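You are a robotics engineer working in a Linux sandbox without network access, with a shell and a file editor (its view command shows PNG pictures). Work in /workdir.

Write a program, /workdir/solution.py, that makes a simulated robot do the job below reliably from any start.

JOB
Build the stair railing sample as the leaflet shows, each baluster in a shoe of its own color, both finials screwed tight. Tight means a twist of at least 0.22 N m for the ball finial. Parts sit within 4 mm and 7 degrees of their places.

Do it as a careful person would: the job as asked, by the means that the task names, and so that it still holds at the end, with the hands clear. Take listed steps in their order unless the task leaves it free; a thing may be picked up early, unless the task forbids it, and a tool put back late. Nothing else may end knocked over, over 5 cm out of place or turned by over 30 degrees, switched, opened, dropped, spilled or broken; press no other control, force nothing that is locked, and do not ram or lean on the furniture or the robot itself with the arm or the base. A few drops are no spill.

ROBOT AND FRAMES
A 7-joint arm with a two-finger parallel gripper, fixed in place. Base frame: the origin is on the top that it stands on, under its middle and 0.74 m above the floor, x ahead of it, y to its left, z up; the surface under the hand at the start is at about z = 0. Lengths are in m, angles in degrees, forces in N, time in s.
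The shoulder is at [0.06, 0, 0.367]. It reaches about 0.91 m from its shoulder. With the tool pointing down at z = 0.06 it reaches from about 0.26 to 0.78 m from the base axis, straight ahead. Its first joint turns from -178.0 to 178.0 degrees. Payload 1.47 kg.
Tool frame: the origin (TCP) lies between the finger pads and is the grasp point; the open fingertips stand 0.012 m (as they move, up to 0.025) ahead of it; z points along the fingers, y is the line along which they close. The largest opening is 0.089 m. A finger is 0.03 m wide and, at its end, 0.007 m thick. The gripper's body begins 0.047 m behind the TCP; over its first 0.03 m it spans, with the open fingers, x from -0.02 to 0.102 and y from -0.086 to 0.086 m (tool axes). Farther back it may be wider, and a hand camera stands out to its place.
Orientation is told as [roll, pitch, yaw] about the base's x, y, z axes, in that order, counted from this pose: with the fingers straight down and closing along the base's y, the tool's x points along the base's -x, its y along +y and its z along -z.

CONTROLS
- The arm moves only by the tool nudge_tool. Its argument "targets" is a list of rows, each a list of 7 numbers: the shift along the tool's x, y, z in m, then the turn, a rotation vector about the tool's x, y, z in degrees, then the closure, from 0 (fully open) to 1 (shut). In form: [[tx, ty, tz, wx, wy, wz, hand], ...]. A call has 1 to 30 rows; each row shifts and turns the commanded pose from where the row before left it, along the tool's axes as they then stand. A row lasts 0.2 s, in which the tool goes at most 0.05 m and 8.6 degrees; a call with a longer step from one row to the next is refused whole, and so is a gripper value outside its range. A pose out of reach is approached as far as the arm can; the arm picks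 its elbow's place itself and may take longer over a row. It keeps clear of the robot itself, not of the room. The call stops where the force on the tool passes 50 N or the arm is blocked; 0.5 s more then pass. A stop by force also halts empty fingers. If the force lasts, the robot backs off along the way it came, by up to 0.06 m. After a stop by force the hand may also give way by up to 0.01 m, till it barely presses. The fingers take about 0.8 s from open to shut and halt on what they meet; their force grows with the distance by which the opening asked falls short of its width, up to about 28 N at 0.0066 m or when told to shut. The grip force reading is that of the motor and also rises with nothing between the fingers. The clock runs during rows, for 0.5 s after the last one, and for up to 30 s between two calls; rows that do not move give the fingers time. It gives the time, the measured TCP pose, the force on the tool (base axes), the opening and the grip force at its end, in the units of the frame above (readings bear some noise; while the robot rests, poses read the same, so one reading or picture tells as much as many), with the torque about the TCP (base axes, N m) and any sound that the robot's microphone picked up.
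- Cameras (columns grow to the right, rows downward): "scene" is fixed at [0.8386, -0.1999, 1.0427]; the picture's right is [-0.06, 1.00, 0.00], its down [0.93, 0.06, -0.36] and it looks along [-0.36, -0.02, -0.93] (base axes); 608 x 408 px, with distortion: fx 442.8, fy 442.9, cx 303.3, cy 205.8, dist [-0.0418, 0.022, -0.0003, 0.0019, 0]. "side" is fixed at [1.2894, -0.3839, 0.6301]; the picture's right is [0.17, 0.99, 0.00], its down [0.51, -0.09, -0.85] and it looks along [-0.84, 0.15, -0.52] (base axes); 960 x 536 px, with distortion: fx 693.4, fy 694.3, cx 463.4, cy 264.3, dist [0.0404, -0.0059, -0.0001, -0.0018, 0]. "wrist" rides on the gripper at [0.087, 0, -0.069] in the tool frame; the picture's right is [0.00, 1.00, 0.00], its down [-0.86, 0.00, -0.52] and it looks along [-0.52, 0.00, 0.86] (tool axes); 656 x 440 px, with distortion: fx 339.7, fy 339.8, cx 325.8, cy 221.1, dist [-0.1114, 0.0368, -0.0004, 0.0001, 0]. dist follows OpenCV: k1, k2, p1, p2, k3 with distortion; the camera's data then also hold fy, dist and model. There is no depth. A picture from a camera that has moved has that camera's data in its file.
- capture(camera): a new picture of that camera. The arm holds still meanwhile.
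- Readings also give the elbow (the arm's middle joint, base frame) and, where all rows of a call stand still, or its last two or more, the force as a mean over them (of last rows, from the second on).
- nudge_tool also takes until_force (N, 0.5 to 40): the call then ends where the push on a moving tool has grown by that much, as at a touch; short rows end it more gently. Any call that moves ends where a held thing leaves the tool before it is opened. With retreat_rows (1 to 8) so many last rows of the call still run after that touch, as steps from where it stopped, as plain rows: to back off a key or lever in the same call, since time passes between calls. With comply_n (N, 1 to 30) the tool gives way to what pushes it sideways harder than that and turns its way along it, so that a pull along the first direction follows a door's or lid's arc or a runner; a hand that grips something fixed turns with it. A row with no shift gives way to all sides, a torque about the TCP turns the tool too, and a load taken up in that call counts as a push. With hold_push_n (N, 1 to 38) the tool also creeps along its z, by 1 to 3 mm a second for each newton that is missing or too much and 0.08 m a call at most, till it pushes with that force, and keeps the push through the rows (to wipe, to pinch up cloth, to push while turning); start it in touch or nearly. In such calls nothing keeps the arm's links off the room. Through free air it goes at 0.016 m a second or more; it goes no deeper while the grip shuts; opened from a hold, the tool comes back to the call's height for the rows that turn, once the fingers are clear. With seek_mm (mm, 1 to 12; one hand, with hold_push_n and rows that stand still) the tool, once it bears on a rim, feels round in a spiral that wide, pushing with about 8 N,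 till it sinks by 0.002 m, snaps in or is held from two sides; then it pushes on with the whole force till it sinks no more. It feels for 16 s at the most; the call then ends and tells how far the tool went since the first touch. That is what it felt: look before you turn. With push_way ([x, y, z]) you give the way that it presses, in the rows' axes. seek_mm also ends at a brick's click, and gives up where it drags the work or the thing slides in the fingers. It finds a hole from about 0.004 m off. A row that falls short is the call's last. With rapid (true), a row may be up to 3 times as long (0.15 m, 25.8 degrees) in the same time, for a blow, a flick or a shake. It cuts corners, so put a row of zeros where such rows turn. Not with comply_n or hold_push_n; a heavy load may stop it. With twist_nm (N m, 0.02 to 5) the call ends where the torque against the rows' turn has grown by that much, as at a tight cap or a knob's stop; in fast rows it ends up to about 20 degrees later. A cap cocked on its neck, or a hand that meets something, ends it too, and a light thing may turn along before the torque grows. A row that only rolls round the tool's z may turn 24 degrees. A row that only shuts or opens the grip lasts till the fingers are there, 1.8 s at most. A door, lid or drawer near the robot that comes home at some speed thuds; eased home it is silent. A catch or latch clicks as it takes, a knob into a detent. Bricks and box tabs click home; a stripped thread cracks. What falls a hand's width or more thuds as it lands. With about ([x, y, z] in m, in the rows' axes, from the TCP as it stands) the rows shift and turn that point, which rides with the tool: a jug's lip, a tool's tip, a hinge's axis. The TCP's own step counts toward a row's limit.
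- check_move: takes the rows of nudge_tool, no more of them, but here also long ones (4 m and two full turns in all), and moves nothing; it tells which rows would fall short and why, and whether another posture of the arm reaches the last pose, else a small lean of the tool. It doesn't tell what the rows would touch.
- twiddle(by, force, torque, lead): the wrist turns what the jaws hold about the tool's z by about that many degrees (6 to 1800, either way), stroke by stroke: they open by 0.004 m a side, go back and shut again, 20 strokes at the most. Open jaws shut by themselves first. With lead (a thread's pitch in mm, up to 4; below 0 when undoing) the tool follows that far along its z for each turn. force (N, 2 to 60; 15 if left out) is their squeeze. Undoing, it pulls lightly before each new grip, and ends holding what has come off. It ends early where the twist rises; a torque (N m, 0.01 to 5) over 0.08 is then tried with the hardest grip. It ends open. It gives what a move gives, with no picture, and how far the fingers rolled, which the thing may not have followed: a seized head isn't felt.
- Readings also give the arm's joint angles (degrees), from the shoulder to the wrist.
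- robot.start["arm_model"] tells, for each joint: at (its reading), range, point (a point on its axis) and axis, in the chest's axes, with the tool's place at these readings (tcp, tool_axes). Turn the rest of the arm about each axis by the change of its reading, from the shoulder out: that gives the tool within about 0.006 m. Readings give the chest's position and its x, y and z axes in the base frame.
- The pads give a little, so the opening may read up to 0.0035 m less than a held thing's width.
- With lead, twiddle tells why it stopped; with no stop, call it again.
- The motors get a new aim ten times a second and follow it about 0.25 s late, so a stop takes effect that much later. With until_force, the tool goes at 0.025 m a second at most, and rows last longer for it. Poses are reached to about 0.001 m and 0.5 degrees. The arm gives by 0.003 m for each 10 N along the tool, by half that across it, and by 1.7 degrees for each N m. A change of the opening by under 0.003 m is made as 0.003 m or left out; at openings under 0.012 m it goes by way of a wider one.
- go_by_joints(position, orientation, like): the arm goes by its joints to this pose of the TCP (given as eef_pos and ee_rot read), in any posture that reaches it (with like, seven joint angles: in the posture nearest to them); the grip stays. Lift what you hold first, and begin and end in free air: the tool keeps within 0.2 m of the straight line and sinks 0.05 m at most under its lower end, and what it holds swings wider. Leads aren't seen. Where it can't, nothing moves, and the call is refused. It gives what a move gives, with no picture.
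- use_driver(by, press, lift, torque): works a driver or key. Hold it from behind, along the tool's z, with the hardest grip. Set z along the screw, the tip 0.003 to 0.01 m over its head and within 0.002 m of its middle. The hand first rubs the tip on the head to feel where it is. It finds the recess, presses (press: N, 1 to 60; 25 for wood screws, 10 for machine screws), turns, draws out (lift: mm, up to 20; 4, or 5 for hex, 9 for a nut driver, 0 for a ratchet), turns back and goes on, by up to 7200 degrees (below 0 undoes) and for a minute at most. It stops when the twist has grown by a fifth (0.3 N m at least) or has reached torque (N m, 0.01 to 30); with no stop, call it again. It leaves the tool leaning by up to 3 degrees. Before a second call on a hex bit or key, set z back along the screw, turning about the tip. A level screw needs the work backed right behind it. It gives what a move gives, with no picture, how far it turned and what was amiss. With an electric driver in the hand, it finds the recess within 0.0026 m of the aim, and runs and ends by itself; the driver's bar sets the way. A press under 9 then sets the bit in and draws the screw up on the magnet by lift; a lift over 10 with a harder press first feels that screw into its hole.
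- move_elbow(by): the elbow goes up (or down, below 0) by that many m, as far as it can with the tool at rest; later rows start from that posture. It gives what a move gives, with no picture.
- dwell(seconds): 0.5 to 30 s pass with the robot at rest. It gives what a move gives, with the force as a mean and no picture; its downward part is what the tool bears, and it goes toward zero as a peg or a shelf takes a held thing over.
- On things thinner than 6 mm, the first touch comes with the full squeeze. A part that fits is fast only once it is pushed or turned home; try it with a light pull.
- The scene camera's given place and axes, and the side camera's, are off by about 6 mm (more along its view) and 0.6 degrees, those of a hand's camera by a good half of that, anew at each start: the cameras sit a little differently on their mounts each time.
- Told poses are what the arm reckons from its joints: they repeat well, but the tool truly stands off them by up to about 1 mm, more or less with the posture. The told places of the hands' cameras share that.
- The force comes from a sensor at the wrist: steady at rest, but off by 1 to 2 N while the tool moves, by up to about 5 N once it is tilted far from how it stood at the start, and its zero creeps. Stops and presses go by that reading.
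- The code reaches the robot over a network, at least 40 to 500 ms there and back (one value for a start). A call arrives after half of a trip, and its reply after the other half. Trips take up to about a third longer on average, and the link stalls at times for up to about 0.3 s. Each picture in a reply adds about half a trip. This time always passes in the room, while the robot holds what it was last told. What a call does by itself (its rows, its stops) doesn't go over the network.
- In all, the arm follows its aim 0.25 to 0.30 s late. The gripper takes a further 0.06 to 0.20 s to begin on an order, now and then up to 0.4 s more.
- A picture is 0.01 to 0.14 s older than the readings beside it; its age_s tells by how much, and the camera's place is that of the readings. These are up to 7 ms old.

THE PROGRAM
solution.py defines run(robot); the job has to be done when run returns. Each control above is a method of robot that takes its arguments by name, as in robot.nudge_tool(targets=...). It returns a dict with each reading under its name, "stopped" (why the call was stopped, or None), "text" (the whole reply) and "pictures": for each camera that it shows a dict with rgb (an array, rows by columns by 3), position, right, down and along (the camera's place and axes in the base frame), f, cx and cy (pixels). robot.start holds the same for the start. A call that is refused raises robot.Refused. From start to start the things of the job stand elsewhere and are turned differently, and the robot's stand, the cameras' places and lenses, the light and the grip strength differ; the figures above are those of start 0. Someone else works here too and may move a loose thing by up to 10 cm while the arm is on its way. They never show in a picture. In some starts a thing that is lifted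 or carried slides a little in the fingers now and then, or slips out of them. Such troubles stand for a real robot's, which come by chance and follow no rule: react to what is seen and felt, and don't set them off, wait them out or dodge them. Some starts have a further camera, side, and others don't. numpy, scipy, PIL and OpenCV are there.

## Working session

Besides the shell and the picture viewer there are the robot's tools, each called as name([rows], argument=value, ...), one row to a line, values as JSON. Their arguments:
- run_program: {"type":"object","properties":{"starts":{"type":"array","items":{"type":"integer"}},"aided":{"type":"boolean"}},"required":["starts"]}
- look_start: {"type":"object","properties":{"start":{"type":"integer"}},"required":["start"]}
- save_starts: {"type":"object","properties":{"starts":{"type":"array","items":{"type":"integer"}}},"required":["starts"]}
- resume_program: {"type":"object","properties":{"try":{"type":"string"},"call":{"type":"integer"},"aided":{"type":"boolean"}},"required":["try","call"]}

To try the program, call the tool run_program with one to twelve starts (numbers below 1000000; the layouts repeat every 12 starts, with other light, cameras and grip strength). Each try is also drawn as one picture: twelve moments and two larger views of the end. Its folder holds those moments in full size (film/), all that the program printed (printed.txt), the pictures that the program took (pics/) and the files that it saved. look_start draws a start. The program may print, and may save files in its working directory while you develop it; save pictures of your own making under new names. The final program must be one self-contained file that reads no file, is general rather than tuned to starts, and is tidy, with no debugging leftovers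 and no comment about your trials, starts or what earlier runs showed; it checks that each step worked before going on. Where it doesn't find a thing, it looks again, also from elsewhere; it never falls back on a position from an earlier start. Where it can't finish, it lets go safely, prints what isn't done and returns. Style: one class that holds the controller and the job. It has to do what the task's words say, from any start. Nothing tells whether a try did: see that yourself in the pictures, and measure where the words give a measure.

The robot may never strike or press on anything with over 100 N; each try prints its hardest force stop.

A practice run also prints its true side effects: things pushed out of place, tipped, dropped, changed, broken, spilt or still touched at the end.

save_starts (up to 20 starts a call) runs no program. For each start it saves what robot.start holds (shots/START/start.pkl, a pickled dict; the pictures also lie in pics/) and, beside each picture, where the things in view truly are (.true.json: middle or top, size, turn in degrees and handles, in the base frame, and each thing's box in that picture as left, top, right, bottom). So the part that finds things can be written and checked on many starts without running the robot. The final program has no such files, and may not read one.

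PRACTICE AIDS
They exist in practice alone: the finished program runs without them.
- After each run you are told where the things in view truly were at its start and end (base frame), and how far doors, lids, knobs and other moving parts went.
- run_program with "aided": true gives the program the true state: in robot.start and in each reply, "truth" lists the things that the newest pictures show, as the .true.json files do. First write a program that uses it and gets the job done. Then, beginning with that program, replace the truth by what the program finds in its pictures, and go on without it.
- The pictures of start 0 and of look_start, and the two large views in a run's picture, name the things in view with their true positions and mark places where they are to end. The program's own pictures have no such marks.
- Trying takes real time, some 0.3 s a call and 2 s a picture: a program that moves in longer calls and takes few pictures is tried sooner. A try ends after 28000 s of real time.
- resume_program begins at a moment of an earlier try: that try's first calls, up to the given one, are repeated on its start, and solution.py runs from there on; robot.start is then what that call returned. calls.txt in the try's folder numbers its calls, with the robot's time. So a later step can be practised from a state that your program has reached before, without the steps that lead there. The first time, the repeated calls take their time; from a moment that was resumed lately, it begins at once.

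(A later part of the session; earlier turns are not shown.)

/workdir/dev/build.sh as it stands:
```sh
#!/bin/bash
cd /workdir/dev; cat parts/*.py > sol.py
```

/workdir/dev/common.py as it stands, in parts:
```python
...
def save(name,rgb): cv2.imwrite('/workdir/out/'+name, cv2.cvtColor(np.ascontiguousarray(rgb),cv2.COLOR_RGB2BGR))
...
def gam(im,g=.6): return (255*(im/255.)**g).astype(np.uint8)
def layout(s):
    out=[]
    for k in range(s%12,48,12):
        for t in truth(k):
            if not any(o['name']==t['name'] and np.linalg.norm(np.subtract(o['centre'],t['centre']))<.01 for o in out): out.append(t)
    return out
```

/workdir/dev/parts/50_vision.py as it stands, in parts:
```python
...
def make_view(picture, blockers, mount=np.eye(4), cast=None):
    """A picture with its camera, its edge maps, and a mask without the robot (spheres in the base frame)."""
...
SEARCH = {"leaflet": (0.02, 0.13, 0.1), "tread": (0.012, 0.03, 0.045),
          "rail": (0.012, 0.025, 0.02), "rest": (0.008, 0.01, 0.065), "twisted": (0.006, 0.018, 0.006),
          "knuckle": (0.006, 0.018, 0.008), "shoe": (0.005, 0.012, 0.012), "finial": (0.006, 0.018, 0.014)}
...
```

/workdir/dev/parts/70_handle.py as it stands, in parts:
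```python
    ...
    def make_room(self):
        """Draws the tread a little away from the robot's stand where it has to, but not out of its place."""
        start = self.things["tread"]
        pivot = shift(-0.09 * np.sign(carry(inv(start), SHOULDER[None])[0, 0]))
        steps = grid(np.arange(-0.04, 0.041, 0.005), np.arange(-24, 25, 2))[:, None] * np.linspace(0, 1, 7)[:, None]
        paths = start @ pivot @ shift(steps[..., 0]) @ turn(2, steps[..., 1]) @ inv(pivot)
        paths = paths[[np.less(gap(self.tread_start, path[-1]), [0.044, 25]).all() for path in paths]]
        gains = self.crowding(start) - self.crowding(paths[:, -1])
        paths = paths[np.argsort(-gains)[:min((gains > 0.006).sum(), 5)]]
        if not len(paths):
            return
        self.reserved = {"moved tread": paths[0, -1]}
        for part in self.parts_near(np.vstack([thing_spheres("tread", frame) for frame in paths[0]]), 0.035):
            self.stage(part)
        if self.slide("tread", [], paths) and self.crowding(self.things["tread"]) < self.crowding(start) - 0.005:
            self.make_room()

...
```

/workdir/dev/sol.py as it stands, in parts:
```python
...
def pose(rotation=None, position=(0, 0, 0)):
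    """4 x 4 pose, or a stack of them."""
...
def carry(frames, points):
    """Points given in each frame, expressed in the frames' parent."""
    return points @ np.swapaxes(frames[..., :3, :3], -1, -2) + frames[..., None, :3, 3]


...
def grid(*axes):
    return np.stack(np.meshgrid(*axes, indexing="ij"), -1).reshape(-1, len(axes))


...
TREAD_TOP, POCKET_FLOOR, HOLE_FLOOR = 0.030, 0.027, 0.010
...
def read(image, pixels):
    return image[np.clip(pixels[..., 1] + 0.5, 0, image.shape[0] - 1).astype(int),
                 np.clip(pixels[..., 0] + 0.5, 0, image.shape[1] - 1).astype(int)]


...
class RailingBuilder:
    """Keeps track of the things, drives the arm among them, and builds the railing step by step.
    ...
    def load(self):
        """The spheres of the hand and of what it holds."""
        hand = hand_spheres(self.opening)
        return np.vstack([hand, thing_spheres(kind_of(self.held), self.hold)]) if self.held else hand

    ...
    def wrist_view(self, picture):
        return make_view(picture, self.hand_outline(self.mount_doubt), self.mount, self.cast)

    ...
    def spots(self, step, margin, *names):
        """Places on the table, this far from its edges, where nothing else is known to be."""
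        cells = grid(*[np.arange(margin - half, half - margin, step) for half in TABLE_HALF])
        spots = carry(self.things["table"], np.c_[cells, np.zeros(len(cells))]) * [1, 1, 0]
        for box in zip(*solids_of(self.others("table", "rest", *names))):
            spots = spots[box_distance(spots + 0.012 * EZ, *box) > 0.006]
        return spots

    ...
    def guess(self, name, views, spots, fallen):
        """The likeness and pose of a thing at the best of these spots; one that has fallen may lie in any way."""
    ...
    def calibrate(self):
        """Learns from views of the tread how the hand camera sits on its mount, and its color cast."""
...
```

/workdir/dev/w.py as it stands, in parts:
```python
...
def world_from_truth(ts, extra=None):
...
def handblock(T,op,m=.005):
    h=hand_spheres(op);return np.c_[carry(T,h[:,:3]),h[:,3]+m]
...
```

```bash
cd /workdir/dev; sed -i 's/np.less(gap(self.tread_start, path\[-1\]), \[0.044, 25\])/np.less(gap(self.tread_start, path[-1]), [0.043, 25])/' parts/70_handle.py; sh build.sh; cat final.py; python3 final.py; wc -l ../solution.py; python3 -c "import ast;ast.parse(open('/workdir/solution.py').read())"; grep -n "trace" ../solution.py
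```

```text
import re,ast
s=open('/workdir/dev/sol.py').read()
s=s.replace('''
    def trace(self, *values):
        pass
''','')
s=re.sub(r'\n *self\.trace\(.*\)(?=\n)','',s)
assert 'trace' not in s
tree=ast.parse(s)
open('/workdir/solution.py','w').write(s)
names=[n.name for n in ast.walk(tree) if isinstance(n,ast.FunctionDef)]+[t.id for n in tree.body if isinstance(n,ast.Assign) for x in n.targets for t in ast.walk(x) if isinstance(t,ast.Name)]
print('unused',[n for n in names if len(re.findall(r'\b%s\b'%n,s))<2])
for f in ast.walk(tree):
    if isinstance(f,ast.FunctionDef):
        st={t.id for t in ast.walk(f) if isinstance(t,ast.Name) and isinstance(t.ctx,ast.Store)}|{a.arg for a in f.args.args};ld={t.id for t in ast.walk(f) if isinstance(t,ast.Name) and isinstance(t.ctx,ast.Load)}
        if st-ld-{'_','self'}: print(f.name,st-ld)
for i,l in enumerate(s.split('\n')):
    if len(l)>120: print(i+1,l.strip())
print(s.count('\n'),'lines')
unused ['run', '__init__']
2099 lines
2099 ../solution.py
```

run_program(starts=[72,73,74,75,76,77])

```text
start 72: the program ran to its end; ended at 2126 s after 671 calls; force stops 0; side effects: none; picture: runs/036_start72/film.png
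truly, at the start (base frame, m): black baluster shoe middle [0.394, 0.029, 0.01], turned -143.0 degrees; black twisted baluster middle [0.573, -0.509, 0.018], turned 144.0 degrees; gold baluster shoe middle [0.244, -0.059, 0.01], turned 163.0 degrees; gold knuckle baluster middle [0.615, -0.54, 0.018], turned 144.0 degrees; silver baluster shoe middle [0.315, 0.054, 0.01], turned -40.0 degrees; silver twisted baluster middle [0.658, -0.57, 0.018], turned 144.0 degrees; copper baluster shoe middle [0.381, -0.059, 0.01], turned -144.0 degrees; copper knuckle baluster middle [0.531, -0.479, 0.018], turned 144.0 degrees; oak handrail middle [0.572, -0.232, 0.014], turned -52.0 degrees; ball finial middle [0.403, -0.16, 0.018], turned 27.0 degrees; ball finial middle [0.14, -0.349, 0.018], turned -165.0 degrees; stair tread middle [0.356, -0.272, 0.098], turned 131.0 degrees; railing leaflet middle [0.34, -0.64, 0.133], turned 133.0 degrees
truly, at the end (base frame, m): black baluster shoe middle [0.394, -0.322, 0.04], turned -143.0 degrees; black twisted baluster middle [0.495, -0.255, 0.008], turned 30.0 degrees; gold baluster shoe middle [0.244, -0.059, 0.01], turned 163.0 degrees; gold knuckle baluster middle [0.615, -0.54, 0.018], turned 144.0 degrees; silver baluster shoe middle [0.315, 0.054, 0.01], turned -40.0 degrees; silver twisted baluster middle [0.658, -0.57, 0.018], turned 144.0 degrees; copper baluster shoe middle [0.381, -0.059, 0.01], turned -144.0 degrees; copper knuckle baluster middle [0.531, -0.479, 0.018], turned 144.0 degrees; oak handrail middle [0.572, -0.232, 0.014], turned -52.0 degrees; ball finial middle [0.403, -0.16, 0.018], turned 27.0 degrees; ball finial middle [0.14, -0.349, 0.018], turned -165.0 degrees; stair tread middle [0.356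, -0.272, 0.098], turned 131.0 degrees
Trouble: the arm was stopped on its way.
Trouble: the black shoe is not to be found.
Trouble: the black shoe is not to be found.
Trouble: the black shoe is not to be found.
Trouble: the black shoe is not to be found.
Trouble: the black shoe is not to be found.
Trouble: the black shoe is not to be found.
Trouble: the black shoe is not to be found.
Trouble: the black shoe is not to be found.
Trouble: the black shoe is not to be found.
Not done: the black shoe is not built in; the gold shoe is not built in; the silver shoe is not built in; the copper shoe is not built in; the black bar is not built in; the gold bar is not built in; the silver bar is not built in; the copper bar is not built in; the rail is not built in; the first finial is not built in; the second finial is not built in.

start 73: the program ran to its end; ended at 4534 s after 1444 calls; force stops 0; side effects: finial on the floor; picture: runs/036_start73/film.png
truly, at the start (base frame, m): black baluster shoe middle [0.529, -0.011, 0.01], turned -3.0 degrees; black twisted baluster middle [0.627, -0.449, 0.018], turned 151.0 degrees; gold baluster shoe middle [0.504, 0.044, 0.01], turned 110.0 degrees; gold knuckle baluster middle [0.672, -0.474, 0.018], turned 151.0 degrees; silver baluster shoe middle [0.198, 0.044, 0.01], turned 21.0 degrees; silver twisted baluster middle [0.718, -0.499, 0.018], turned 151.0 degrees; copper baluster shoe middle [0.649, -0.094, 0.01], turned -56.0 degrees; copper knuckle baluster middle [0.581, -0.424, 0.018], turned 151.0 degrees; oak handrail middle [0.544, -0.138, 0.014], turned 128.0 degrees; ball finial middle [0.379, 0.129, 0.018], turned 135.0 degrees; ball finial middle [0.295, -0.311, 0.018], turned -61.0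 degrees; stair tread middle [0.453, -0.217, 0.098], turned 133.0 degrees
truly, at the end (base frame, m): black baluster shoe middle [0.51, -0.279, 0.037], turned 43.0 degrees; black twisted baluster middle [0.51, -0.279, 0.088], turned -47.0 degrees; gold baluster shoe middle [0.473, -0.238, 0.037], turned 133.0 degrees; gold knuckle baluster middle [0.473, -0.238, 0.088], turned 133.0 degrees; silver baluster shoe middle [0.434, -0.197, 0.037], turned -47.0 degrees; silver twisted baluster middle [0.434, -0.196, 0.088], turned 133.0 degrees; copper baluster shoe middle [0.397, -0.155, 0.037], turned 43.0 degrees; copper knuckle baluster middle [0.397, -0.154, 0.088], turned -47.0 degrees; oak handrail middle [0.453, -0.216, 0.17], turned 133.0 degrees; ball finial middle [0.617, 0.264, -0.723], turned -97.0 degrees; ball finial middle [0.55, -0.321, 0.208], turned 180.0 degrees; baluster rest middle [0.669, -0.4, 0.006], turned -120.0 degrees; stair tread middle [0.454, -0.217, 0.098], turned 133.0 degrees; railing leaflet middle [0.492, -0.655, 0.133], turned 130.0 degrees
Trouble: the arm was stopped on its way.
Trouble: the second finial is not to be found.
Trouble: the second finial is not to be found.
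Trouble: the second finial is not to be found.
Trouble: the second finial is not to be found.
Trouble: the second finial is not to be found.
Trouble: the second finial is not to be found.
Trouble: the second finial is not to be found.
Trouble: the second finial is not to be found.
Trouble: the second finial is not to be found.
Not done: the second finial is not built in; the baluster rest is not back in its place.

start 74: the program ran to its end; ended at 1452 s after 771 calls; force stops 0; side effects: none; picture: runs/036_start74/film.png
truly, at the start (base frame, m): black baluster shoe middle [0.299, 0.154, 0.01], turned -21.0 degrees; black twisted baluster middle [0.671, -0.425, 0.018], turned 175.0 degrees; gold baluster shoe middle [0.373, 0.099, 0.01], turned -49.0 degrees; gold knuckle baluster middle [0.723, -0.429, 0.018], turned 175.0 degrees; silver baluster shoe middle [0.334, 0.017, 0.01], turned -114.0 degrees; silver twisted baluster middle [0.775, -0.433, 0.018], turned 175.0 degrees; copper baluster shoe middle [0.249, 0.087, 0.01], turned 72.0 degrees; copper knuckle baluster middle [0.62, -0.421, 0.018], turned 175.0 degrees; oak handrail middle [0.551, -0.017, 0.014], turned -57.0 degrees; ball finial middle [0.198, 0.203, 0.018], turned 89.0 degrees; ball finial middle [0.236, -0.116, 0.018], turned 75.0 degrees; stair tread middle [0.457, -0.174, 0.098], turned 137.0 degrees
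truly, at the end (base frame, m): black baluster shoe middle [0.519, -0.231, 0.037], turned 47.0 degrees; black twisted baluster middle [0.519, -0.231, 0.088], turned -43.0 degrees; gold baluster shoe middle [0.478, -0.193, 0.037], turned -43.0 degrees; gold knuckle baluster middle [0.478, -0.193, 0.088], turned -42.0 degrees; silver baluster shoe middle [0.437, -0.155, 0.037], turned -132.0 degrees; silver twisted baluster middle [0.437, -0.155, 0.088], turned -42.0 degrees; copper baluster shoe middle [0.395, -0.116, 0.037], turned 47.0 degrees; copper knuckle baluster middle [0.396, -0.116, 0.088], turned -42.0 degrees; oak handrail middle [0.457, -0.174, 0.17], turned -43.0 degrees; ball finial middle [0.353, -0.077, 0.208], turned 23.0 degrees; ball finial middle [0.562, -0.27, 0.208], turned -158.0 degrees; stair tread middle [0.458, -0.174, 0.098], turned 137.0 degrees
Trouble: the fingers did not close on the black shoe.
The railing is built.

start 75: the program ran to its end; ended at 1435 s after 796 calls; force stops 0; side effects: none; picture: runs/036_start75/film.png
truly, at the start (base frame, m): black baluster shoe middle [0.427, 0.128, 0.01], turned 135.0 degrees; black twisted baluster middle [0.701, -0.384, 0.018], turned 113.0 degrees; gold baluster shoe middle [0.331, 0.199, 0.01], turned 160.0 degrees; gold knuckle baluster middle [0.721, -0.432, 0.018], turned 113.0 degrees; silver baluster shoe middle [0.554, -0.025, 0.01], turned -143.0 degrees; silver twisted baluster middle [0.741, -0.48, 0.018], turned 113.0 degrees; copper baluster shoe middle [0.471, 0.044, 0.01], turned -18.0 degrees; copper knuckle baluster middle [0.681, -0.336, 0.018], turned 113.0 degrees; oak handrail middle [0.548, -0.113, 0.014], turned 138.0 degrees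; ball finial middle [0.254, -0.166, 0.018], turned 19.0 degrees; ball finial middle [0.223, 0.084, 0.018], turned 95.0 degrees; stair tread middle [0.468, -0.195, 0.098], turned 137.0 degrees
truly, at the end (base frame, m): black baluster shoe middle [0.526, -0.249, 0.037], turned -43.0 degrees; black twisted baluster middle [0.526, -0.25, 0.088], turned -133.0 degrees; gold baluster shoe middle [0.485, -0.211, 0.037], turned 136.0 degrees; gold knuckle baluster middle [0.486, -0.211, 0.088], turned 136.0 degrees; silver baluster shoe middle [0.444, -0.173, 0.037], turned -133.0 degrees; silver twisted baluster middle [0.445, -0.173, 0.088], turned 136.0 degrees; copper baluster shoe middle [0.404, -0.135, 0.037], turned -44.0 degrees; copper knuckle baluster middle [0.404, -0.134, 0.088], turned 136.0 degrees; oak handrail middle [0.465, -0.192, 0.17], turned 137.0 degrees; ball finial middle [0.568, -0.289, 0.208], turned -144.0 degrees; ball finial middle [0.362, -0.094, 0.208], turned -87.0 degrees; stair tread middle [0.465, -0.192, 0.098], turned 137.0 degrees; railing leaflet middle [0.493, -0.567, 0.133], turned 130.0 degrees
Trouble: the views of the tread do not agree.
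Trouble: the rail did not go into its place.
Trouble: the arm was stopped on its way.
The railing is built.

start 76: the program ran to its end; ended at 1245 s after 654 calls; force stops 0; side effects: none; picture: runs/036_start76/film.png
truly, at the start (base frame, m): black baluster shoe middle [0.204, 0.076, 0.01], turned -95.0 degrees; black twisted baluster middle [0.595, -0.511, 0.018], turned 104.0 degrees; gold baluster shoe middle [0.231, -0.068, 0.01], turned -166.0 degrees; gold knuckle baluster middle [0.607, -0.561, 0.018], turned 104.0 degrees; silver baluster shoe middle [0.372, -0.017, 0.01], turned 97.0 degrees; silver twisted baluster middle [0.62, -0.612, 0.018], turned 104.0 degrees; copper baluster shoe middle [0.364, 0.128, 0.01], turned -5.0 degrees; copper knuckle baluster middle [0.583, -0.46, 0.018], turned 104.0 degrees; oak handrail middle [0.581, -0.206, 0.014], turned 127.0 degrees; ball finial middle [0.248, -0.279, 0.018], turned 114.0 degrees; ball finial middle [0.187, -0.336, 0.018], turned 24.0 degrees; stair tread middle [0.4, -0.227, 0.098], turned 130.0 degrees
truly, at the end (base frame, m): black baluster shoe middle [0.455, -0.291, 0.037], turned 40.0 degrees; black twisted baluster middle [0.454, -0.292, 0.088], turned 130.0 degrees; gold baluster shoe middle [0.419, -0.248, 0.037], turned -140.0 degrees; gold knuckle baluster middle [0.419, -0.248, 0.088], turned 130.0 degrees; silver baluster shoe middle [0.383, -0.205, 0.037], turned 130.0 degrees; silver twisted baluster middle [0.383, -0.205, 0.088], turned 130.0 degrees; copper baluster shoe middle [0.347, -0.162, 0.037], turned -50.0 degrees; copper knuckle baluster middle [0.347, -0.162, 0.088], turned 130.0 degrees; oak handrail middle [0.401, -0.228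, 0.17], turned 130.0 degrees; ball finial middle [0.491, -0.336, 0.208], turned 162.0 degrees; ball finial middle [0.31, -0.118, 0.208], turned 179.0 degrees; stair tread middle [0.4, -0.227, 0.098], turned 130.0 degrees
The railing is built.

start 77: the program ran to its end; ended at 1509 s after 788 calls; force stops 0; side effects: none; picture: runs/036_start77/film.png
truly, at the start (base frame, m): black baluster shoe middle [0.335, 0.115, 0.01], turned -101.0 degrees; black twisted baluster middle [0.584, -0.488, 0.018], turned 157.0 degrees; gold baluster shoe middle [0.162, -0.306, 0.01], turned 10.0 degrees; gold knuckle baluster middle [0.632, -0.508, 0.018], turned 157.0 degrees; silver baluster shoe middle [0.325, 0.043, 0.01], turned 8.0 degrees; silver twisted baluster middle [0.68, -0.528, 0.018], turned 157.0 degrees; copper baluster shoe middle [0.217, -0.215, 0.01], turned 141.0 degrees; copper knuckle baluster middle [0.536, -0.468, 0.018], turned 157.0 degrees; oak handrail middle [0.482, -0.121, 0.014], turned 148.0 degrees; ball finial middle [0.206, -0.014, 0.018], turned 45.0 degrees; ball finial middle [0.249, 0.135, 0.018], turned -13.0 degrees; stair tread middle [0.401, -0.255, 0.098], turned 136.0 degrees; railing leaflet middle [0.338, -0.586, 0.133], turned 128.0 degrees; baluster rest middle [0.608, -0.498, 0.006], turned 157.0 degrees
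truly, at the end (base frame, m): black baluster shoe middle [0.461, -0.314, 0.037], turned 46.0 degrees; black twisted baluster middle [0.461, -0.314, 0.088], turned -44.0 degrees; gold baluster shoe middle [0.421, -0.275, 0.037], turned 46.0 degrees; gold knuckle baluster middle [0.421, -0.275, 0.088], turned -44.0 degrees; silver baluster shoe middle [0.38, -0.236, 0.037], turned 46.0 degrees; silver twisted baluster middle [0.38, -0.236, 0.088], turned -47.0 degrees; copper baluster shoe middle [0.341, -0.197, 0.037], turned 136.0 degrees; copper knuckle baluster middle [0.34, -0.197, 0.088], turned -44.0 degrees; oak handrail middle [0.4, -0.256, 0.17], turned 136.0 degrees; ball finial middle [0.502, -0.354, 0.208], turned -116.0 degrees; ball finial middle [0.299, -0.156, 0.208], turned 139.0 degrees; stair tread middle [0.401, -0.255, 0.098], turned 136.0 degrees; railing leaflet middle [0.338, -0.586, 0.133], turned 128.0 degrees
Trouble: the fingers did not close on the silver shoe.
The railing is built.
```

```bash
cd /workdir/runs/036_start72; ls; ls pics | head -5; ls pics | wc -l; sed -n 36,75p calls.txt | cut -c1-200; cd ../036_start73; grep -n -i "left\|stop" calls.txt | cut -c1-200 | tail -5
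```

```text
calls.txt
film
film.png
pics
printed.txt
solution.py
000_scene.json
000_scene.png
000_side.json
000_side.png
000_wrist.json
336
36 69.5 s nudge_tool
37 69.5 s capture
38 86.2 s go_by_joints
39 87.0 s nudge_tool
40 87.1 s capture
41 95.5 s go_by_joints
42 96.3 s nudge_tool
43 96.4 s capture
44 129.2 s go_by_joints
45 131.4 s go_by_joints
46 132.5 s go_by_joints
47 133.3 s nudge_tool
48 133.4 s capture
49 138.1 s nudge_tool
50 140.8 s go_by_joints
51 142.9 s go_by_joints
52 145.3 s go_by_joints
53 146.8 s go_by_joints
54 149.0 s go_by_joints
55 150.6 s nudge_tool
56 151.7 s nudge_tool
57 151.7 s capture
58 153.3 s nudge_tool
59 154.3 s nudge_tool
60 155.9 s nudge_tool
61 156.8 s nudge_tool
62 158.5 s nudge_tool
63 158.6 s capture
64 161.3 s nudge_tool
65 161.4 s capture
66 164.4 s nudge_tool
67 166.8 s nudge_tool
68 169.2 s nudge_tool
69 171.7 s nudge_tool
70 173.9 s nudge_tool
71 175.2 s nudge_tool
72 176.4 s nudge_tool
73 177.7 s go_by_joints
74 179.0 s go_by_joints
75 179.8 s nudge_tool
```

```bash
cd /workdir/runs/036_start72; ls pics | grep png | sed -n 1,30p | tr '\n' ' '; cat pics/076_wrist.json 2>/dev/null | head -c 900; cat /workdir/dev/w.py; cat /workdir/dev/show.py
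```

```text
000_scene.png 000_side.png 000_wrist.png 003_wrist.png 007_wrist.png 012_wrist.png 016_wrist.png 019_wrist.png 023_wrist.png 028_wrist.png 032_wrist.png 037_wrist.png 042_wrist.png 046_wrist.png 050_wrist.png 054_wrist.png 060_wrist.png 071_wrist.png 078_wrist.png 080_wrist.png 093_wrist.png 099_wrist.png 102_wrist.png 107_wrist.png 110_wrist.png 114_wrist.png 119_wrist.png 123_wrist.png 127_wrist.png 133_wrist.png from common import *
from sol import *
def world_from_truth(ts, extra=None):
    W={'stand':np.eye(4)};k=0
    for t in ts:
        n=t['name'];c=t['centre'];F=shift(c[0],c[1],0)@turn(2,t['yaw']);col=n.split()[0]
        if n=='stair tread': W['tread']=F;W['table']=F@shift(0,.07,0)
        elif 'shoe' in n: W[col+' shoe']=shift(z=c[2]-.01)@F
        elif n=='baluster rest': W['rest']=F
        elif 'baluster' in n: W[col+' bar']=shift(z=c[2])@F@turn(0,t['tilt'])
        elif 'handrail' in n: W['rail']=shift(z=c[2]-.014)@F
        elif 'finial' in n: W[('left','right')[k]+' finial']=shift(z=c[2])@F@turn(1,-t['tilt'])@shift(z=-.0235);k+=1
        elif 'leaflet' in n: W['leaflet']=F
    if extra:
        if 'rest' not in W:
            a,b=W['copper bar'][:3,3],W['silver bar'][:3,3];W['rest']=shift(*((a+b)/2)[:2])@turn(2,np.degrees(np.arctan2(*(a-b)[1::-1])))
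        if 'leaflet' not in W: W['leaflet']=W['tread']@shift(-.3,.285,0)
    return W
def draw(view,name,frame,im,zoom=1,col=(0,255,0),solids=None):
    sh=SHAPES[kind_of(name)];eye=carry(inv(frame),view.camera[None,:3,3])[0]
    s=outline(sh.edges,eye)[0];P=sh.edges[s,0];P=P[~self_hidden(sh,eye,P)];P=carry(frame,P)
    if solids is not None: P=P[~hidden(view.camera[:3,3],P,solids)]
    uv=project(view,P);uv=uv[read(view.open,uv)>0]
    for p in ((uv+.5)*zoom-.5).round().astype(int): cv2.circle(im,tuple(p.tolist()),1 if zoom>2 else 0,col,-1)
def handblock(T,op,m=.005):
    h=hand_spheres(op);return np.c_[carry(T,h[:,:3]),h[:,3]+m]
def armblock(q):
    L=forward(q)[1];return np.array([[*carry(L[int(l)],np.array([[x,y,z]]))[0],r] for l,x,y,z,r in ARM])
def zoomed(rgb,z): return cv2.resize(gam(rgb,.75),None,fx=z,fy=z,interpolation=cv2.INTER_CUBIC)
def flat_about(F,name): return pose(None,carry(F,SOLIDS[kind_of(name)][:1,:3])[0])
FLAT=np.array([.004,.004,0,0,0,.05])
def tool_of(r): return pose(Rotation.from_euler('xyz',r['ee_rot'],degrees=True).as_matrix()@DOWN[:3,:3],r['eef_pos'])
def start_view(d,cam):
    b=handblock(tool_of(d),.0887)
    if cam!='wrist': b=np.vstack([b,armblock(np.radians(d['joint angles'])),thing_spheres('stand',np.eye(4))])
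    return make_view(d['pictures'][cam],b)
def err(n,F,G):
    k=kind_of(n);S=SYMMETRIES.get(k,turn(2,[0,180]) if k!='leaflet' else turn(2,[0]))
    return norm((middle_of(n,F)-middle_of(n,G))[:2,3])*1000,min(gap(F@s,G)[1] for s in S)
class Log(list):
    def __getitem__(s,k):
        if isinstance(k,slice): return [s[i] for i in range(len(s))[k]]
        l=dict(list.__getitem__(s,k))
        if l['p']['rgb'].ndim<3: l['p']={**l['p'],'rgb':cv2.imdecode(l['p']['rgb'],1)}
        return l
def getlog(run):
    import glob
    return Log(sum([pickle.load(open(f,'rb')) for f in sorted(glob.glob(f'/workdir/runs/{run}/log*.pkl'))],[]))
def offline(run,k=None,call=None):
    import types
    s=int(run.split('start')[1]);L=getlog(run);b=RailingBuilder(types.SimpleNamespace(start=load(s%12)))
    if len(L):
        l=L[k if k is not None else max(i for i,x in enumerate(L) if x['n']<=call)]
        b.things,b.held,b.hold,b.mount,b.cast,b.mount_doubt=dict(l['things']),l['held'],l['hold'],l['mount'],l['cast'],.002
        b.tool,b.joints,b.opening=l['tool'],l['joints'],l['opening'];b.view=b.wrist_view(l['p']);b.eye=b.eye@b.mount
    if call is not None:
        for a,v in pickle.loads(pickle.load(open(f'/workdir/runs/{run}/snaps.pkl','rb'))[call]).items(): setattr(b,a,v)
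    b.trace=lambda *a:print(*[np.round(x,3) if not isinstance(x,str) and x is not None else x for x in a])
    return b,L
def plan_picture(things,size=520):
    im=np.full((350,size,3),255,np.uint8);Fi=inv(things['table'])
    px=lambda P:np.int32(np.c_[260+carry(Fi,P)[:,0]*420,170-carry(Fi,P)[:,1]*420])
    cv2.polylines(im,[px(carry(things['table'],np.array([[-.6,-.35,0],[.6,-.35,0],[.6,.35,0],[-.6,.35,0]])))],True,(200,200,200))
    for n,F in sorted(things.items(),key=lambda x:x[1][2,3]):
        if n=='table': continue
        col=(0,0,0) if 'black' in n else (220,180,0) if 'gold' in n else (150,150,170) if 'silver' in n else (220,90,30) if 'copper' in n else (0,0,255) if n=='stand' else (170,130,90)
        for bx in SOLIDS[kind_of(n)][:1 if n=='leaflet' else 9]:
            h=cv2.convexHull(px(carry(F,bx[:3]+grid(*[[-1,1]]*3)*bx[3:6])))
            cv2.polylines(im,[h],True,col) if n in('stand','leaflet','tread') else cv2.fillConvexPoly(im,h,col)
    c=tuple(px(SHOULDER[None])[0].tolist());cv2.circle(im,c,int(.70*420),(0,200,255),1)
    return im
np.set_printoptions(precision=3,suppress=True,linewidth=200)
from w import *
import sys
# show.py run idx[:crop] ...
run=sys.argv[1];L=getlog(run);ims=[]
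for a in sys.argv[2:]:
    k,*c=a.split(':');l=L[int(k)];v=make_view(l['p'],handblock(l['tool'],l['opening'],.002),l['mount'],l['cast'])
    x,y,w=map(int,c[0].split(',')) if c else (0,0,656);z=720/w;im=zoomed(l['p']['rgb'],z)
    th=dict(l['things'])
    if l['held']: th[l['held']]=l['tool']@l['hold']
    if len(c)<2:
        for n,F in th.items():
            if kind_of(n) in SHAPES and n not in('table','leaflet'): draw(v,n,F,im,z,(255,0,255) if n==l['held'] else (0,255,0),solids_of({m:G for m,G in th.items() if m not in(n,'table')}))
    im=im[int(y*z):,int(x*z):][:482,:720];ims.append(np.pad(im,((0,482-im.shape[0]),(0,720-im.shape[1]),(0,0))))
if len(ims)%2 and len(ims)>1: ims.append(ims[0]*0)
save('a.png',np.vstack([np.hstack(ims[i:i+2]) for i in range(0,len(ims),2)]))
```

```bash
cd /workdir/runs/036_start72; cat pics/093_wrist.json | head -c 700; cd /workdir/dev; cat common.py; cat > mont.py <<'E'
from w import *
import sys,glob
# mont.py RUN num...  (montage of the run's pictures)
run=sys.argv[1];ims=[]
for a in sys.argv[2:]:
    f=glob.glob(f'/workdir/runs/{run}/pics/{int(a):03d}_wrist.png')[0];im=cv2.resize(gam(cv2.imread(f)[...,::-1],.75),(492,330),interpolation=cv2.INTER_AREA);im=np.ascontiguousarray(im);cv2.putText(im,a,(5,20),0,.7,(255,255,0),2);ims.append(im)
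while len(ims)%3 and len(ims)>3: ims.append(ims[0]*0)
save('a.png',np.vstack([np.hstack(ims[i:i+3]) for i in range(0,len(ims),3)]))
E
python3 mont.py 036_start72 93 99 102 107 110 114 119 123 127
```

```text
{"position": [0.3222, -0.2951, 0.2684], "right": [0.8277, 0.5159, 0.2209], "down": [0.4382, -0.8401, 0.32], "along": [0.3507, -0.168, -0.9213], "f": 339.7, "cx": 325.8, "cy": 221.1, "fy": 339.8, "dist": [-0.1114, 0.0368, -0.0004, 0.0001, 0], "model": "radial", "age_s": 0.045}import pickle, json, numpy as np, cv2
def load(s): return pickle.load(open(f'/workdir/shots/{s}/start.pkl','rb'))
def truth(s):
    T={}
    import glob
    out=[]
    for f in sorted(glob.glob(f'/workdir/shots/{s}/pics/*.true.json')):
        for t in json.load(open(f))['things']:
            if not any(o['name']==t['name'] and o['centre']==t['centre'] for o in out): out.append(t)
    return out
def save(name,rgb): cv2.imwrite('/workdir/out/'+name, cv2.cvtColor(np.ascontiguousarray(rgb),cv2.COLOR_RGB2BGR))
def proj(c,P):
    P=np.atleast_2d(P)-c['position']; R=np.array([c['right'],c['down'],c['along']]); X=P@R.T
    x=X[:,0]/X[:,2];y=X[:,1]/X[:,2];k1,k2,p1,p2,k3=c['dist'];r2=x*x+y*y;d=1+k1*r2+k2*r2*r2
    return np.c_[c['f']*(x*d+2*p1*x*y+p2*(r2+2*x*x))+c['cx'],c['fy']*(y*d+p1*(r2+2*y*y)+2*p2*x*y)+c['cy']]
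def rect(c,O,ex,ey,w,h,res,grid=0):
    """image of plane O+u*ex+v*ey, u in w=(a,b), v in h=(a,b)"""
    u=np.arange(w[0],w[1],res);v=np.arange(h[0],h[1],res);U,V=np.meshgrid(u,v)
    P=np.array(O)+U.reshape(-1,1)*ex+V.reshape(-1,1)*ey
    uv=proj(c,P).reshape(len(v),len(u),2).astype(np.float32)
    im=cv2.remap(c['rgb'],uv[...,0],uv[...,1],cv2.INTER_CUBIC)
    if grid:
        o=im.copy()
        for k in range(int(np.ceil(w[0]/grid)),int(w[1]/grid)+1):
            x=int(round((k*grid-w[0])/res));cv2.line(o,(x,0),(x,len(v)),(255,0,0) if k==0 else (0,255,255),1)
        for k in range(int(np.ceil(h[0]/grid)),int(h[1]/grid)+1):
            y=int(round((k*grid-h[0])/res));cv2.line(o,(0,y),(len(u),y),(255,0,0) if k==0 else (0,255,255),1)
        im=cv2.addWeighted(im,.7,o,.3,0)
        for k in range(int(np.ceil(w[0]/grid)),int(w[1]/grid)+1):
            if k%2==0: cv2.putText(im,'%g'%round(k*grid*1000,1),(int((k*grid-w[0])/res)-8,10),0,.35,(255,255,0),1)
        for k in range(int(np.ceil(h[0]/grid)),int(h[1]/grid)+1):
            if k%2==0: cv2.putText(im,'%g'%round(k*grid*1000,1),(0,int((k*grid-h[0])/res)+4),0,.35,(255,255,0),1)
    return im
def gam(im,g=.6): return (255*(im/255.)**g).astype(np.uint8)
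def layout(s):
    out=[]
    for k in range(s%12,48,12):
        for t in truth(k):
            if not any(o['name']==t['name'] and np.linalg.norm(np.subtract(o['centre'],t['centre']))<.01 for o in out): out.append(t)
    return out
```

View /workdir/out/a.png

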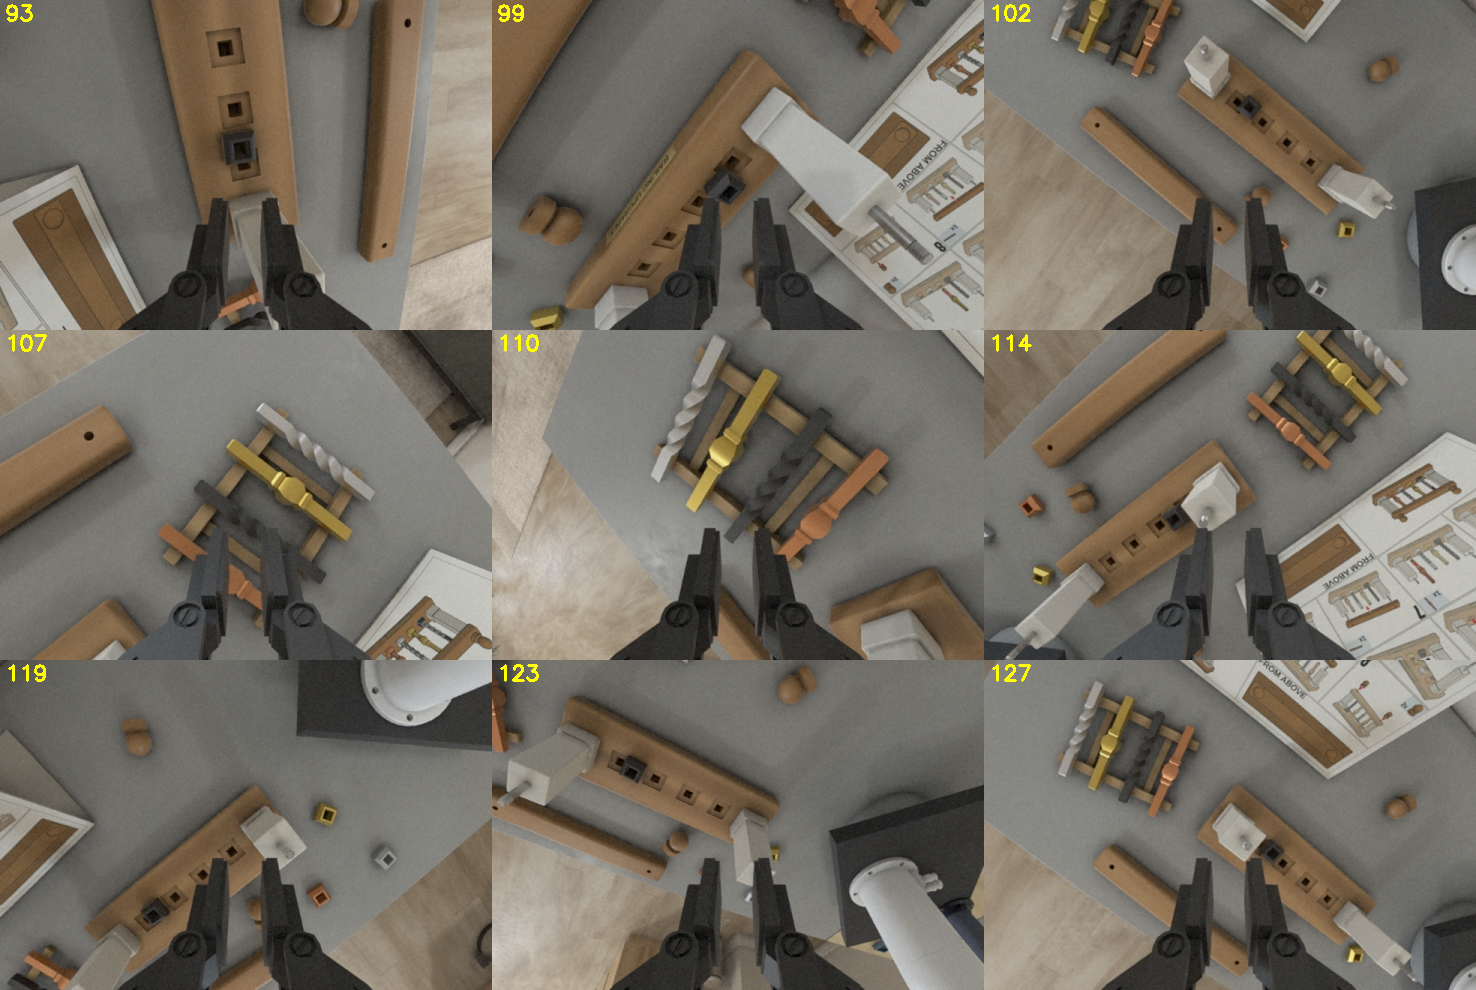

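```bash
cd /workdir/dev; cat >> w.py <<'E'
def run_pic(run,num):
    p=json.load(open(f'/workdir/runs/{run}/pics/{num:03d}_wrist.json'));p['rgb']=np.ascontiguousarray(cv2.imread(f'/workdir/runs/{run}/pics/{num:03d}_wrist.png')[...,::-1]);return p
def run_nums(run):
    import glob
    return sorted(int(f.split('/')[-1].split('_')[0]) for f in glob.glob(f'/workdir/runs/{run}/pics/*_wrist.png'))
def plain(run,calib=slice(4,8)):
    """builder for an unaided run without log: things from the layout, mount from the calibration pictures"""
    import types
    s=int(run.split('start')[1]);b=RailingBuilder(types.SimpleNamespace(start=load(s%12)))
    W=world_from_truth(layout(s),1);W['first finial'],W['second finial']=W.pop('left finial'),W.pop('right finial');b.things=W
    eye=inv(b.tool)@make_view(run_pic(run,0),handblock(b.tool,.08)).camera
    def view(num,op=.0887):
        p=run_pic(run,num);cam=pose(np.array([p['right'],p['down'],p['along']]).T,p['position']);b.tool,b.opening=cam@inv(eye),op
        b.view=b.wrist_view(p);return b.view
    b.vw=view;b.trace=lambda *a:print(*[np.round(x,3) if not isinstance(x,str) and x is not None else x for x in a])
    it=iter(run_nums(run)[calib]);b.look=lambda *a,**k:view(next(it));b.calibrate();del b.look
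    return b
E
cat > k33.py <<'E'
from w import *
import time
b=plain('036_start72');n='black shoe';del b.things[n]
V=[b.vw(k,.03) for k in (93,99,102)]
step=SEARCH['shoe'][0];spots=b.spots(step,.02,n);top=carry(b.things['tread'],grid(np.arange(-0.12, 0.121, step), np.arange(-0.05, 0.051, step), [TREAD_TOP]))
for sp in (np.vstack([spots,top]),top[norm(top[:,:2]-[.394,-.322],axis=1)<4*step]):
    t=time.time();s,F=b.guess(n,V,sp,True);print(len(sp),s,F[:3,3],F[2,2],time.time()-t)
E
OMP_NUM_THREADS=1 python3 k33.py; sed -n 60,135p parts/50_vision.py; sed -n 216,304p parts/50_vision.py
```

```text
calibrated [ 0.002 -0.001 -0.003  0.001 -0.003  0.   ] 1.371
22799 0.8814106688609827 [0.438 0.019 0.015] 6.123233995736766e-17 2.74165940284729
52 1.0137219249336709 [ 0.394 -0.321  0.03 ] 1.0 2.783644199371338
             for rim in (even((7, 28), (4.6, 28), (4.6, 27.5)), even((4.6, 0.5), (4.6, 0), (7, 0)))]
    ball = [(18 * np.cos(a), 29 + 18 * np.sin(a)) for a in np.radians(np.linspace(-54, 90, 13))]
    finial = even((0, 0), (17, 0), (17, 10.5), *ball)
    battens = [loft([(0.1, 0.007, 0), (0.1, 0.007, 0.011), (0.1, 0, 0.011)], y=y) for y in (-0.055, 0.055)]
    ties = [loft([(0.006, 0.048, 0), (0.006, 0.048, 0.004), (0, 0.048, 0.004)], x=x) for x in (-0.05, 0.05)]
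    board = carry(shift(0, -0.029, 0.1325) @ turn(0, LEAFLET_SLOPE),
                  loft([(0.21, 0.1485, -0.003), (0.21, 0.1485, 0), (0.19, 0.13, 0)]))
    top = loft([(*TABLE_HALF, -0.002), (*TABLE_HALF, 0), (*(TABLE_HALF - 0.1), 0)])
    return {"tread": sampled([loft(slab)], pockets + posts, 5), "shoe": sampled([loft(shoe)], [], 2.5),
            "twisted": sampled([loft(twisted)], [], (1.6, 1.6, 4)),
            "knuckle": sampled([loft(knuckle)], [], (1.6, 1.6, 4)),
            "rail": sampled([loft(rail)], bores, (14, 2, 3)), "finial": sampled([loft(finial, 24)], [], 5),
            "rest": sampled(battens + ties, [], (7, 4, 4)), "leaflet": sampled([board], [], 15),
            "table": sampled([top], [], 20)}


SHAPES = build_shapes()

# How each thing can lie on a flat top, the degrees through which its heading ranges, and how unusual that is.
RESTING = {
    "leaflet": [(shift(), 70, 0)], "tread": [(shift(), 180, 0)], "rest": [(shift(), 180, 0)],
    "rail": [(shift(z=height) @ turn(axis, angle) @ shift(z=-RAIL_HEIGHT / 2), 180, 0.1 * (angle != 0))
             for height, axis, angle in ((0.014, 0, 0), (0.024, 0, 90), (0.024, 0, -90), (0.014, 0, 180),
                                         (0.17, 1, 90), (0.17, 1, -90))],
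    "shoe": [(shift(), 90, 0), (shift(z=SHOE_HEIGHT) @ turn(0, 180), 90, 0.15),
             (shift(0, 0.008, 0.015) @ turn(0, 90), 360, 0.15)],
    "twisted": [(shift(z=0.018) @ turn(0, 90), 180, 0), (shift(z=0.0085) @ turn(0, 90), 180, 0.1)],
    "knuckle": [(shift(z=0.018) @ turn(0, 90), 180, 0), (shift(z=0.0115) @ turn(0, 90), 180, 0.1)],
    "finial": [(shift(0, 0.024, 0.017) @ turn(0, 88), 360, 0), (shift(), 1, 0.05)],
}


# ---------------------------------------------------------------- pictures

def tints(rgb, cast=None):
    """Log red/green, log green/blue and log brightness, counted from the grey of the table."""
    light = np.log(cv2.GaussianBlur(rgb.astype(np.float32), (0, 0), 0.7) + 6)
    tint = np.dstack([light[..., 0] - light[..., 1], light[..., 1] - light[..., 2], light.mean(2)])
    pixels = cv2.blur(tint, (9, 9))[::4, ::4].reshape(-1, 3)
    pixels = pixels[pixels[:, 2] > np.median(pixels[:, 2]) - 0.45]
    warmth = pixels[:, 0] + pixels[:, 1]
    grey = np.median(pixels[warmth < np.percentile(warmth, 20)], 0)
    if cast is not None:
        grey[:2] = cast
    return tint - grey, grey[:2]


def ramp(value, low, high):
    return np.clip((value - low) / (high - low), 0, 1)


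def color_map(view, name):
    """How much each pixel looks like this thing, from 0 to 1."""
    color = name.split()[0] if name.split()[0] in COLORS + ("table", "leaflet") else "wood"
    if color not in view.colors:
        view.colors[color] = color_share(view.tint, color)
    return view.colors[color]


def color_share(tint, color):
    red, yellow, light = np.moveaxis(tint, 2, 0)
    strength, hue = np.hypot(red, yellow), np.degrees(np.arctan2(yellow, red))
    vivid = ramp(strength, 0.2, 0.32)
    if color == "black":
        return ramp(light, -0.5, -0.9) * ramp(strength, 0.3, 0.2)
    if color == "silver":
        ground = cv2.morphologyEx(cv2.blur(light, (5, 5)), cv2.MORPH_OPEN, np.ones((45, 45)))
        return ramp(strength, 0.22, 0.12) * ramp(light, -0.8, -0.5) * (0.45 + 0.55 * ramp(light - ground, 0.08, 0.25))
    if color == "gold":
        return vivid * ramp(hue, 60, 68)
    if color == "copper":
        return vivid * ramp(hue, 49, 43)
    if color == "table":
        return ramp(red + yellow, 0.15, 0.07) * ramp(np.abs(light), 0.6, 0.4)
    if color == "leaflet":
        lettering = cv2.blur(ramp(np.abs(light - cv2.blur(light, (5, 5))), 0.025, 0.06), (11, 11))
def thinned(shape, count):
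    """The shape with so few samples that about this many edge points show at once."""
    showing = outline(shape.edges, np.array([0.11, 0.23, 0.4]))[0].mean()
    return SimpleNamespace(edges=shape.edges[:int(count / showing)], faces=shape.faces[:count])


def in_view(view, points, solids):
    """The pixels of these points, and whether each of them shows."""
    pixels = project(view, points)
    return pixels, read(view.open, pixels) * (solids is None or ~hidden(view.camera[:3, 3], points, solids))


def ripple(view, frames, solids):
    """For each pose of a twisted bar: how much of the shading along it follows the twist, and the points seen."""
    along = np.arange(-0.0375, 0.04, 0.005)
    side = unit(np.cross(frames[:, :3, 2], frames[:, :3, 3] - view.camera[:3, 3]))[:, None]
    lines = np.stack([carry(frames, along[:, None] * EZ) + off * side for off in (-0.005, -0.002, 0.002, 0.005)], 1)
    pixels, seen = in_view(view, lines, solids)
    light, count = read(view.tint[..., 2], pixels) * seen, seen.sum(2)
    light = light - seen * (light.sum(2) / np.maximum(count, 1))[..., None]
    wave = 2 * np.abs(light @ np.exp(2j * np.pi * along / TWIST_PERIOD)) ** 2 / np.maximum(count, 12)
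    return count, (wave.sum(1) / ((light ** 2).sum((1, 2)) + 0.06))[:, None]


def sockets(view, frames, solids):
    """For each pose of the rail: the points seen, and whether sockets show on its top or are missing underneath."""
    sight = dot(unit(view.camera[:3, 3] - frames[:, :3, 3]), frames[:, :3, 2])[:, None]
    line = carry(frames @ shift(z=RAIL_HEIGHT * (sight[:, 0] > 0)), np.outer(np.arange(-0.105, 0.106, 0.007), EX))
    pixels, seen = in_view(view, line, solids)
    light, seen = read(view.tint[..., 2], pixels), seen[:, 2:-2]
    dark = seen * ramp(np.minimum(light[:, :-4], light[:, 4:]) - light[:, 2:-2], 0.1, 0.3)
    share = dark.sum(1, keepdims=True) / (seen.sum(1, keepdims=True) + 1)
    return seen * np.abs(sight), np.abs(ramp(share, 0, 0.12) - (sight < 0))


def evidence(view, name, frames, shape, solids):
    """For each pose: sums and counts for edges that agree, color inside and outside, a pattern, edges in view."""
    color, eyes = color_map(view, name), carry(inv(frames), view.camera[None, :3, 3])[:, 0]
    shown, rim, across = outline(shape.edges, eyes)
    (at, seen), (spots, lit) = (in_view(view, carry(frames, part[:, 0]), solids) for part in (shape.edges, shape.faces))
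    normal = unit(project(view, carry(frames, shape.edges[:, 0] + 1e-4 * across)) - at)
    seen, lit = seen * shown, lit * (dot(eyes[:, None] - shape.faces[:, 0], shape.faces[:, 1]) > 0)
    pattern = {"twisted": ripple, "rail": sockets}.get(kind_of(name), lambda *_: (lit, 0))(view, frames, solids)
    grain, (nx, ny) = read(view.grain, at), np.moveaxis(normal, -1, 0)
    aligned = grain[..., 0] * (nx * nx - ny * ny) + grain[..., 1] * 2 * nx * ny
    inner, outer = read(color, spots), read(color, at + 4 * normal)
    cues = (seen, aligned), (lit, inner), (seen * rim, outer), pattern, (shown, seen)
    return np.array([((weights * values).sum(1), weights.sum(1)) for weights, values in cues])


def agreement(views, name, frames, shapes, solids):
    """For each pose of a thing: how well it explains the pictures (about 1.5 if it does), its share in view,
    and how surely it is more than a patch of that color."""
    sums, share, fitted = np.zeros((5, 2, len(frames))), np.zeros(len(frames)), len(frames) == 1
    for view, shape in zip(views, shapes):
        size, middles = np.array(view.open.shape[::-1]), frames[:, :3, 3]
        inside = np.flatnonzero((np.abs(project(view, middles) - size / 2) < size * (9 if fitted else 0.75)).all(1))
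        for part in np.array_split(inside, len(inside) // 500 + 1):
            found = evidence(view, name, frames[part], shape, solids)
            sums[..., part] += found / np.maximum(norm(middles[part] - view.camera[:3, 3], axis=1), 0.2) ** 2
            share[part] = np.maximum(share[part], found[4, 0] / (found[4, 1] + 1))
    edges, inner, outer, pattern, _ = sums[:, 0] / (sums[:, 1] + 5)
    agreed = 1.5 * edges + inner - 0.7 * outer
    if kind_of(name) == "twisted":
        return agreed + edges + 0.3 * pattern, share, ramp(pattern, 0.05, 0.55)
    small = kind_of(name) in ("shoe", "finial")
    return agreed - 0.5 * pattern, share, ramp(edges, 0.1, 0.45) if fitted and small else np.ones(len(frames))


def likeness(agreed, share, distinct):
    """In a search, an agreement counts in full only for a distinct thing that is mostly in view."""
    return agreed * np.minimum(share / 0.7, 1) * distinct


def search(score, spots, lying, step, degrees):
    """The pose that scores best, from each way of lying at each spot, narrowed down in rounds."""
    places, lying = np.repeat(spots, len(lying), 0), np.tile(lying, (len(spots), 1, 1))
    scores = score(pose(None, places) @ lying, 30)
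    rng = np.random.default_rng(0)
    for keep, reach in ((150, 0.5), (40, 0.35), (20, 0.2), (10, 0.1)):
        best = np.repeat(np.argsort(-scores)[:keep], 10)
        jitter = reach * rng.normal(size=(len(best), 3)) * (np.arange(len(best)) % 10 > 0)[:, None]
        places, lying = places[best] + jitter * [step, step, 0], turn(2, degrees * jitter[:, 2]) @ lying[best]
        scores = score(pose(None, places) @ lying, 100)
    best = np.argmax(scores)
    return pose(None, places[best]) @ lying[best]


def find_table(views):
```

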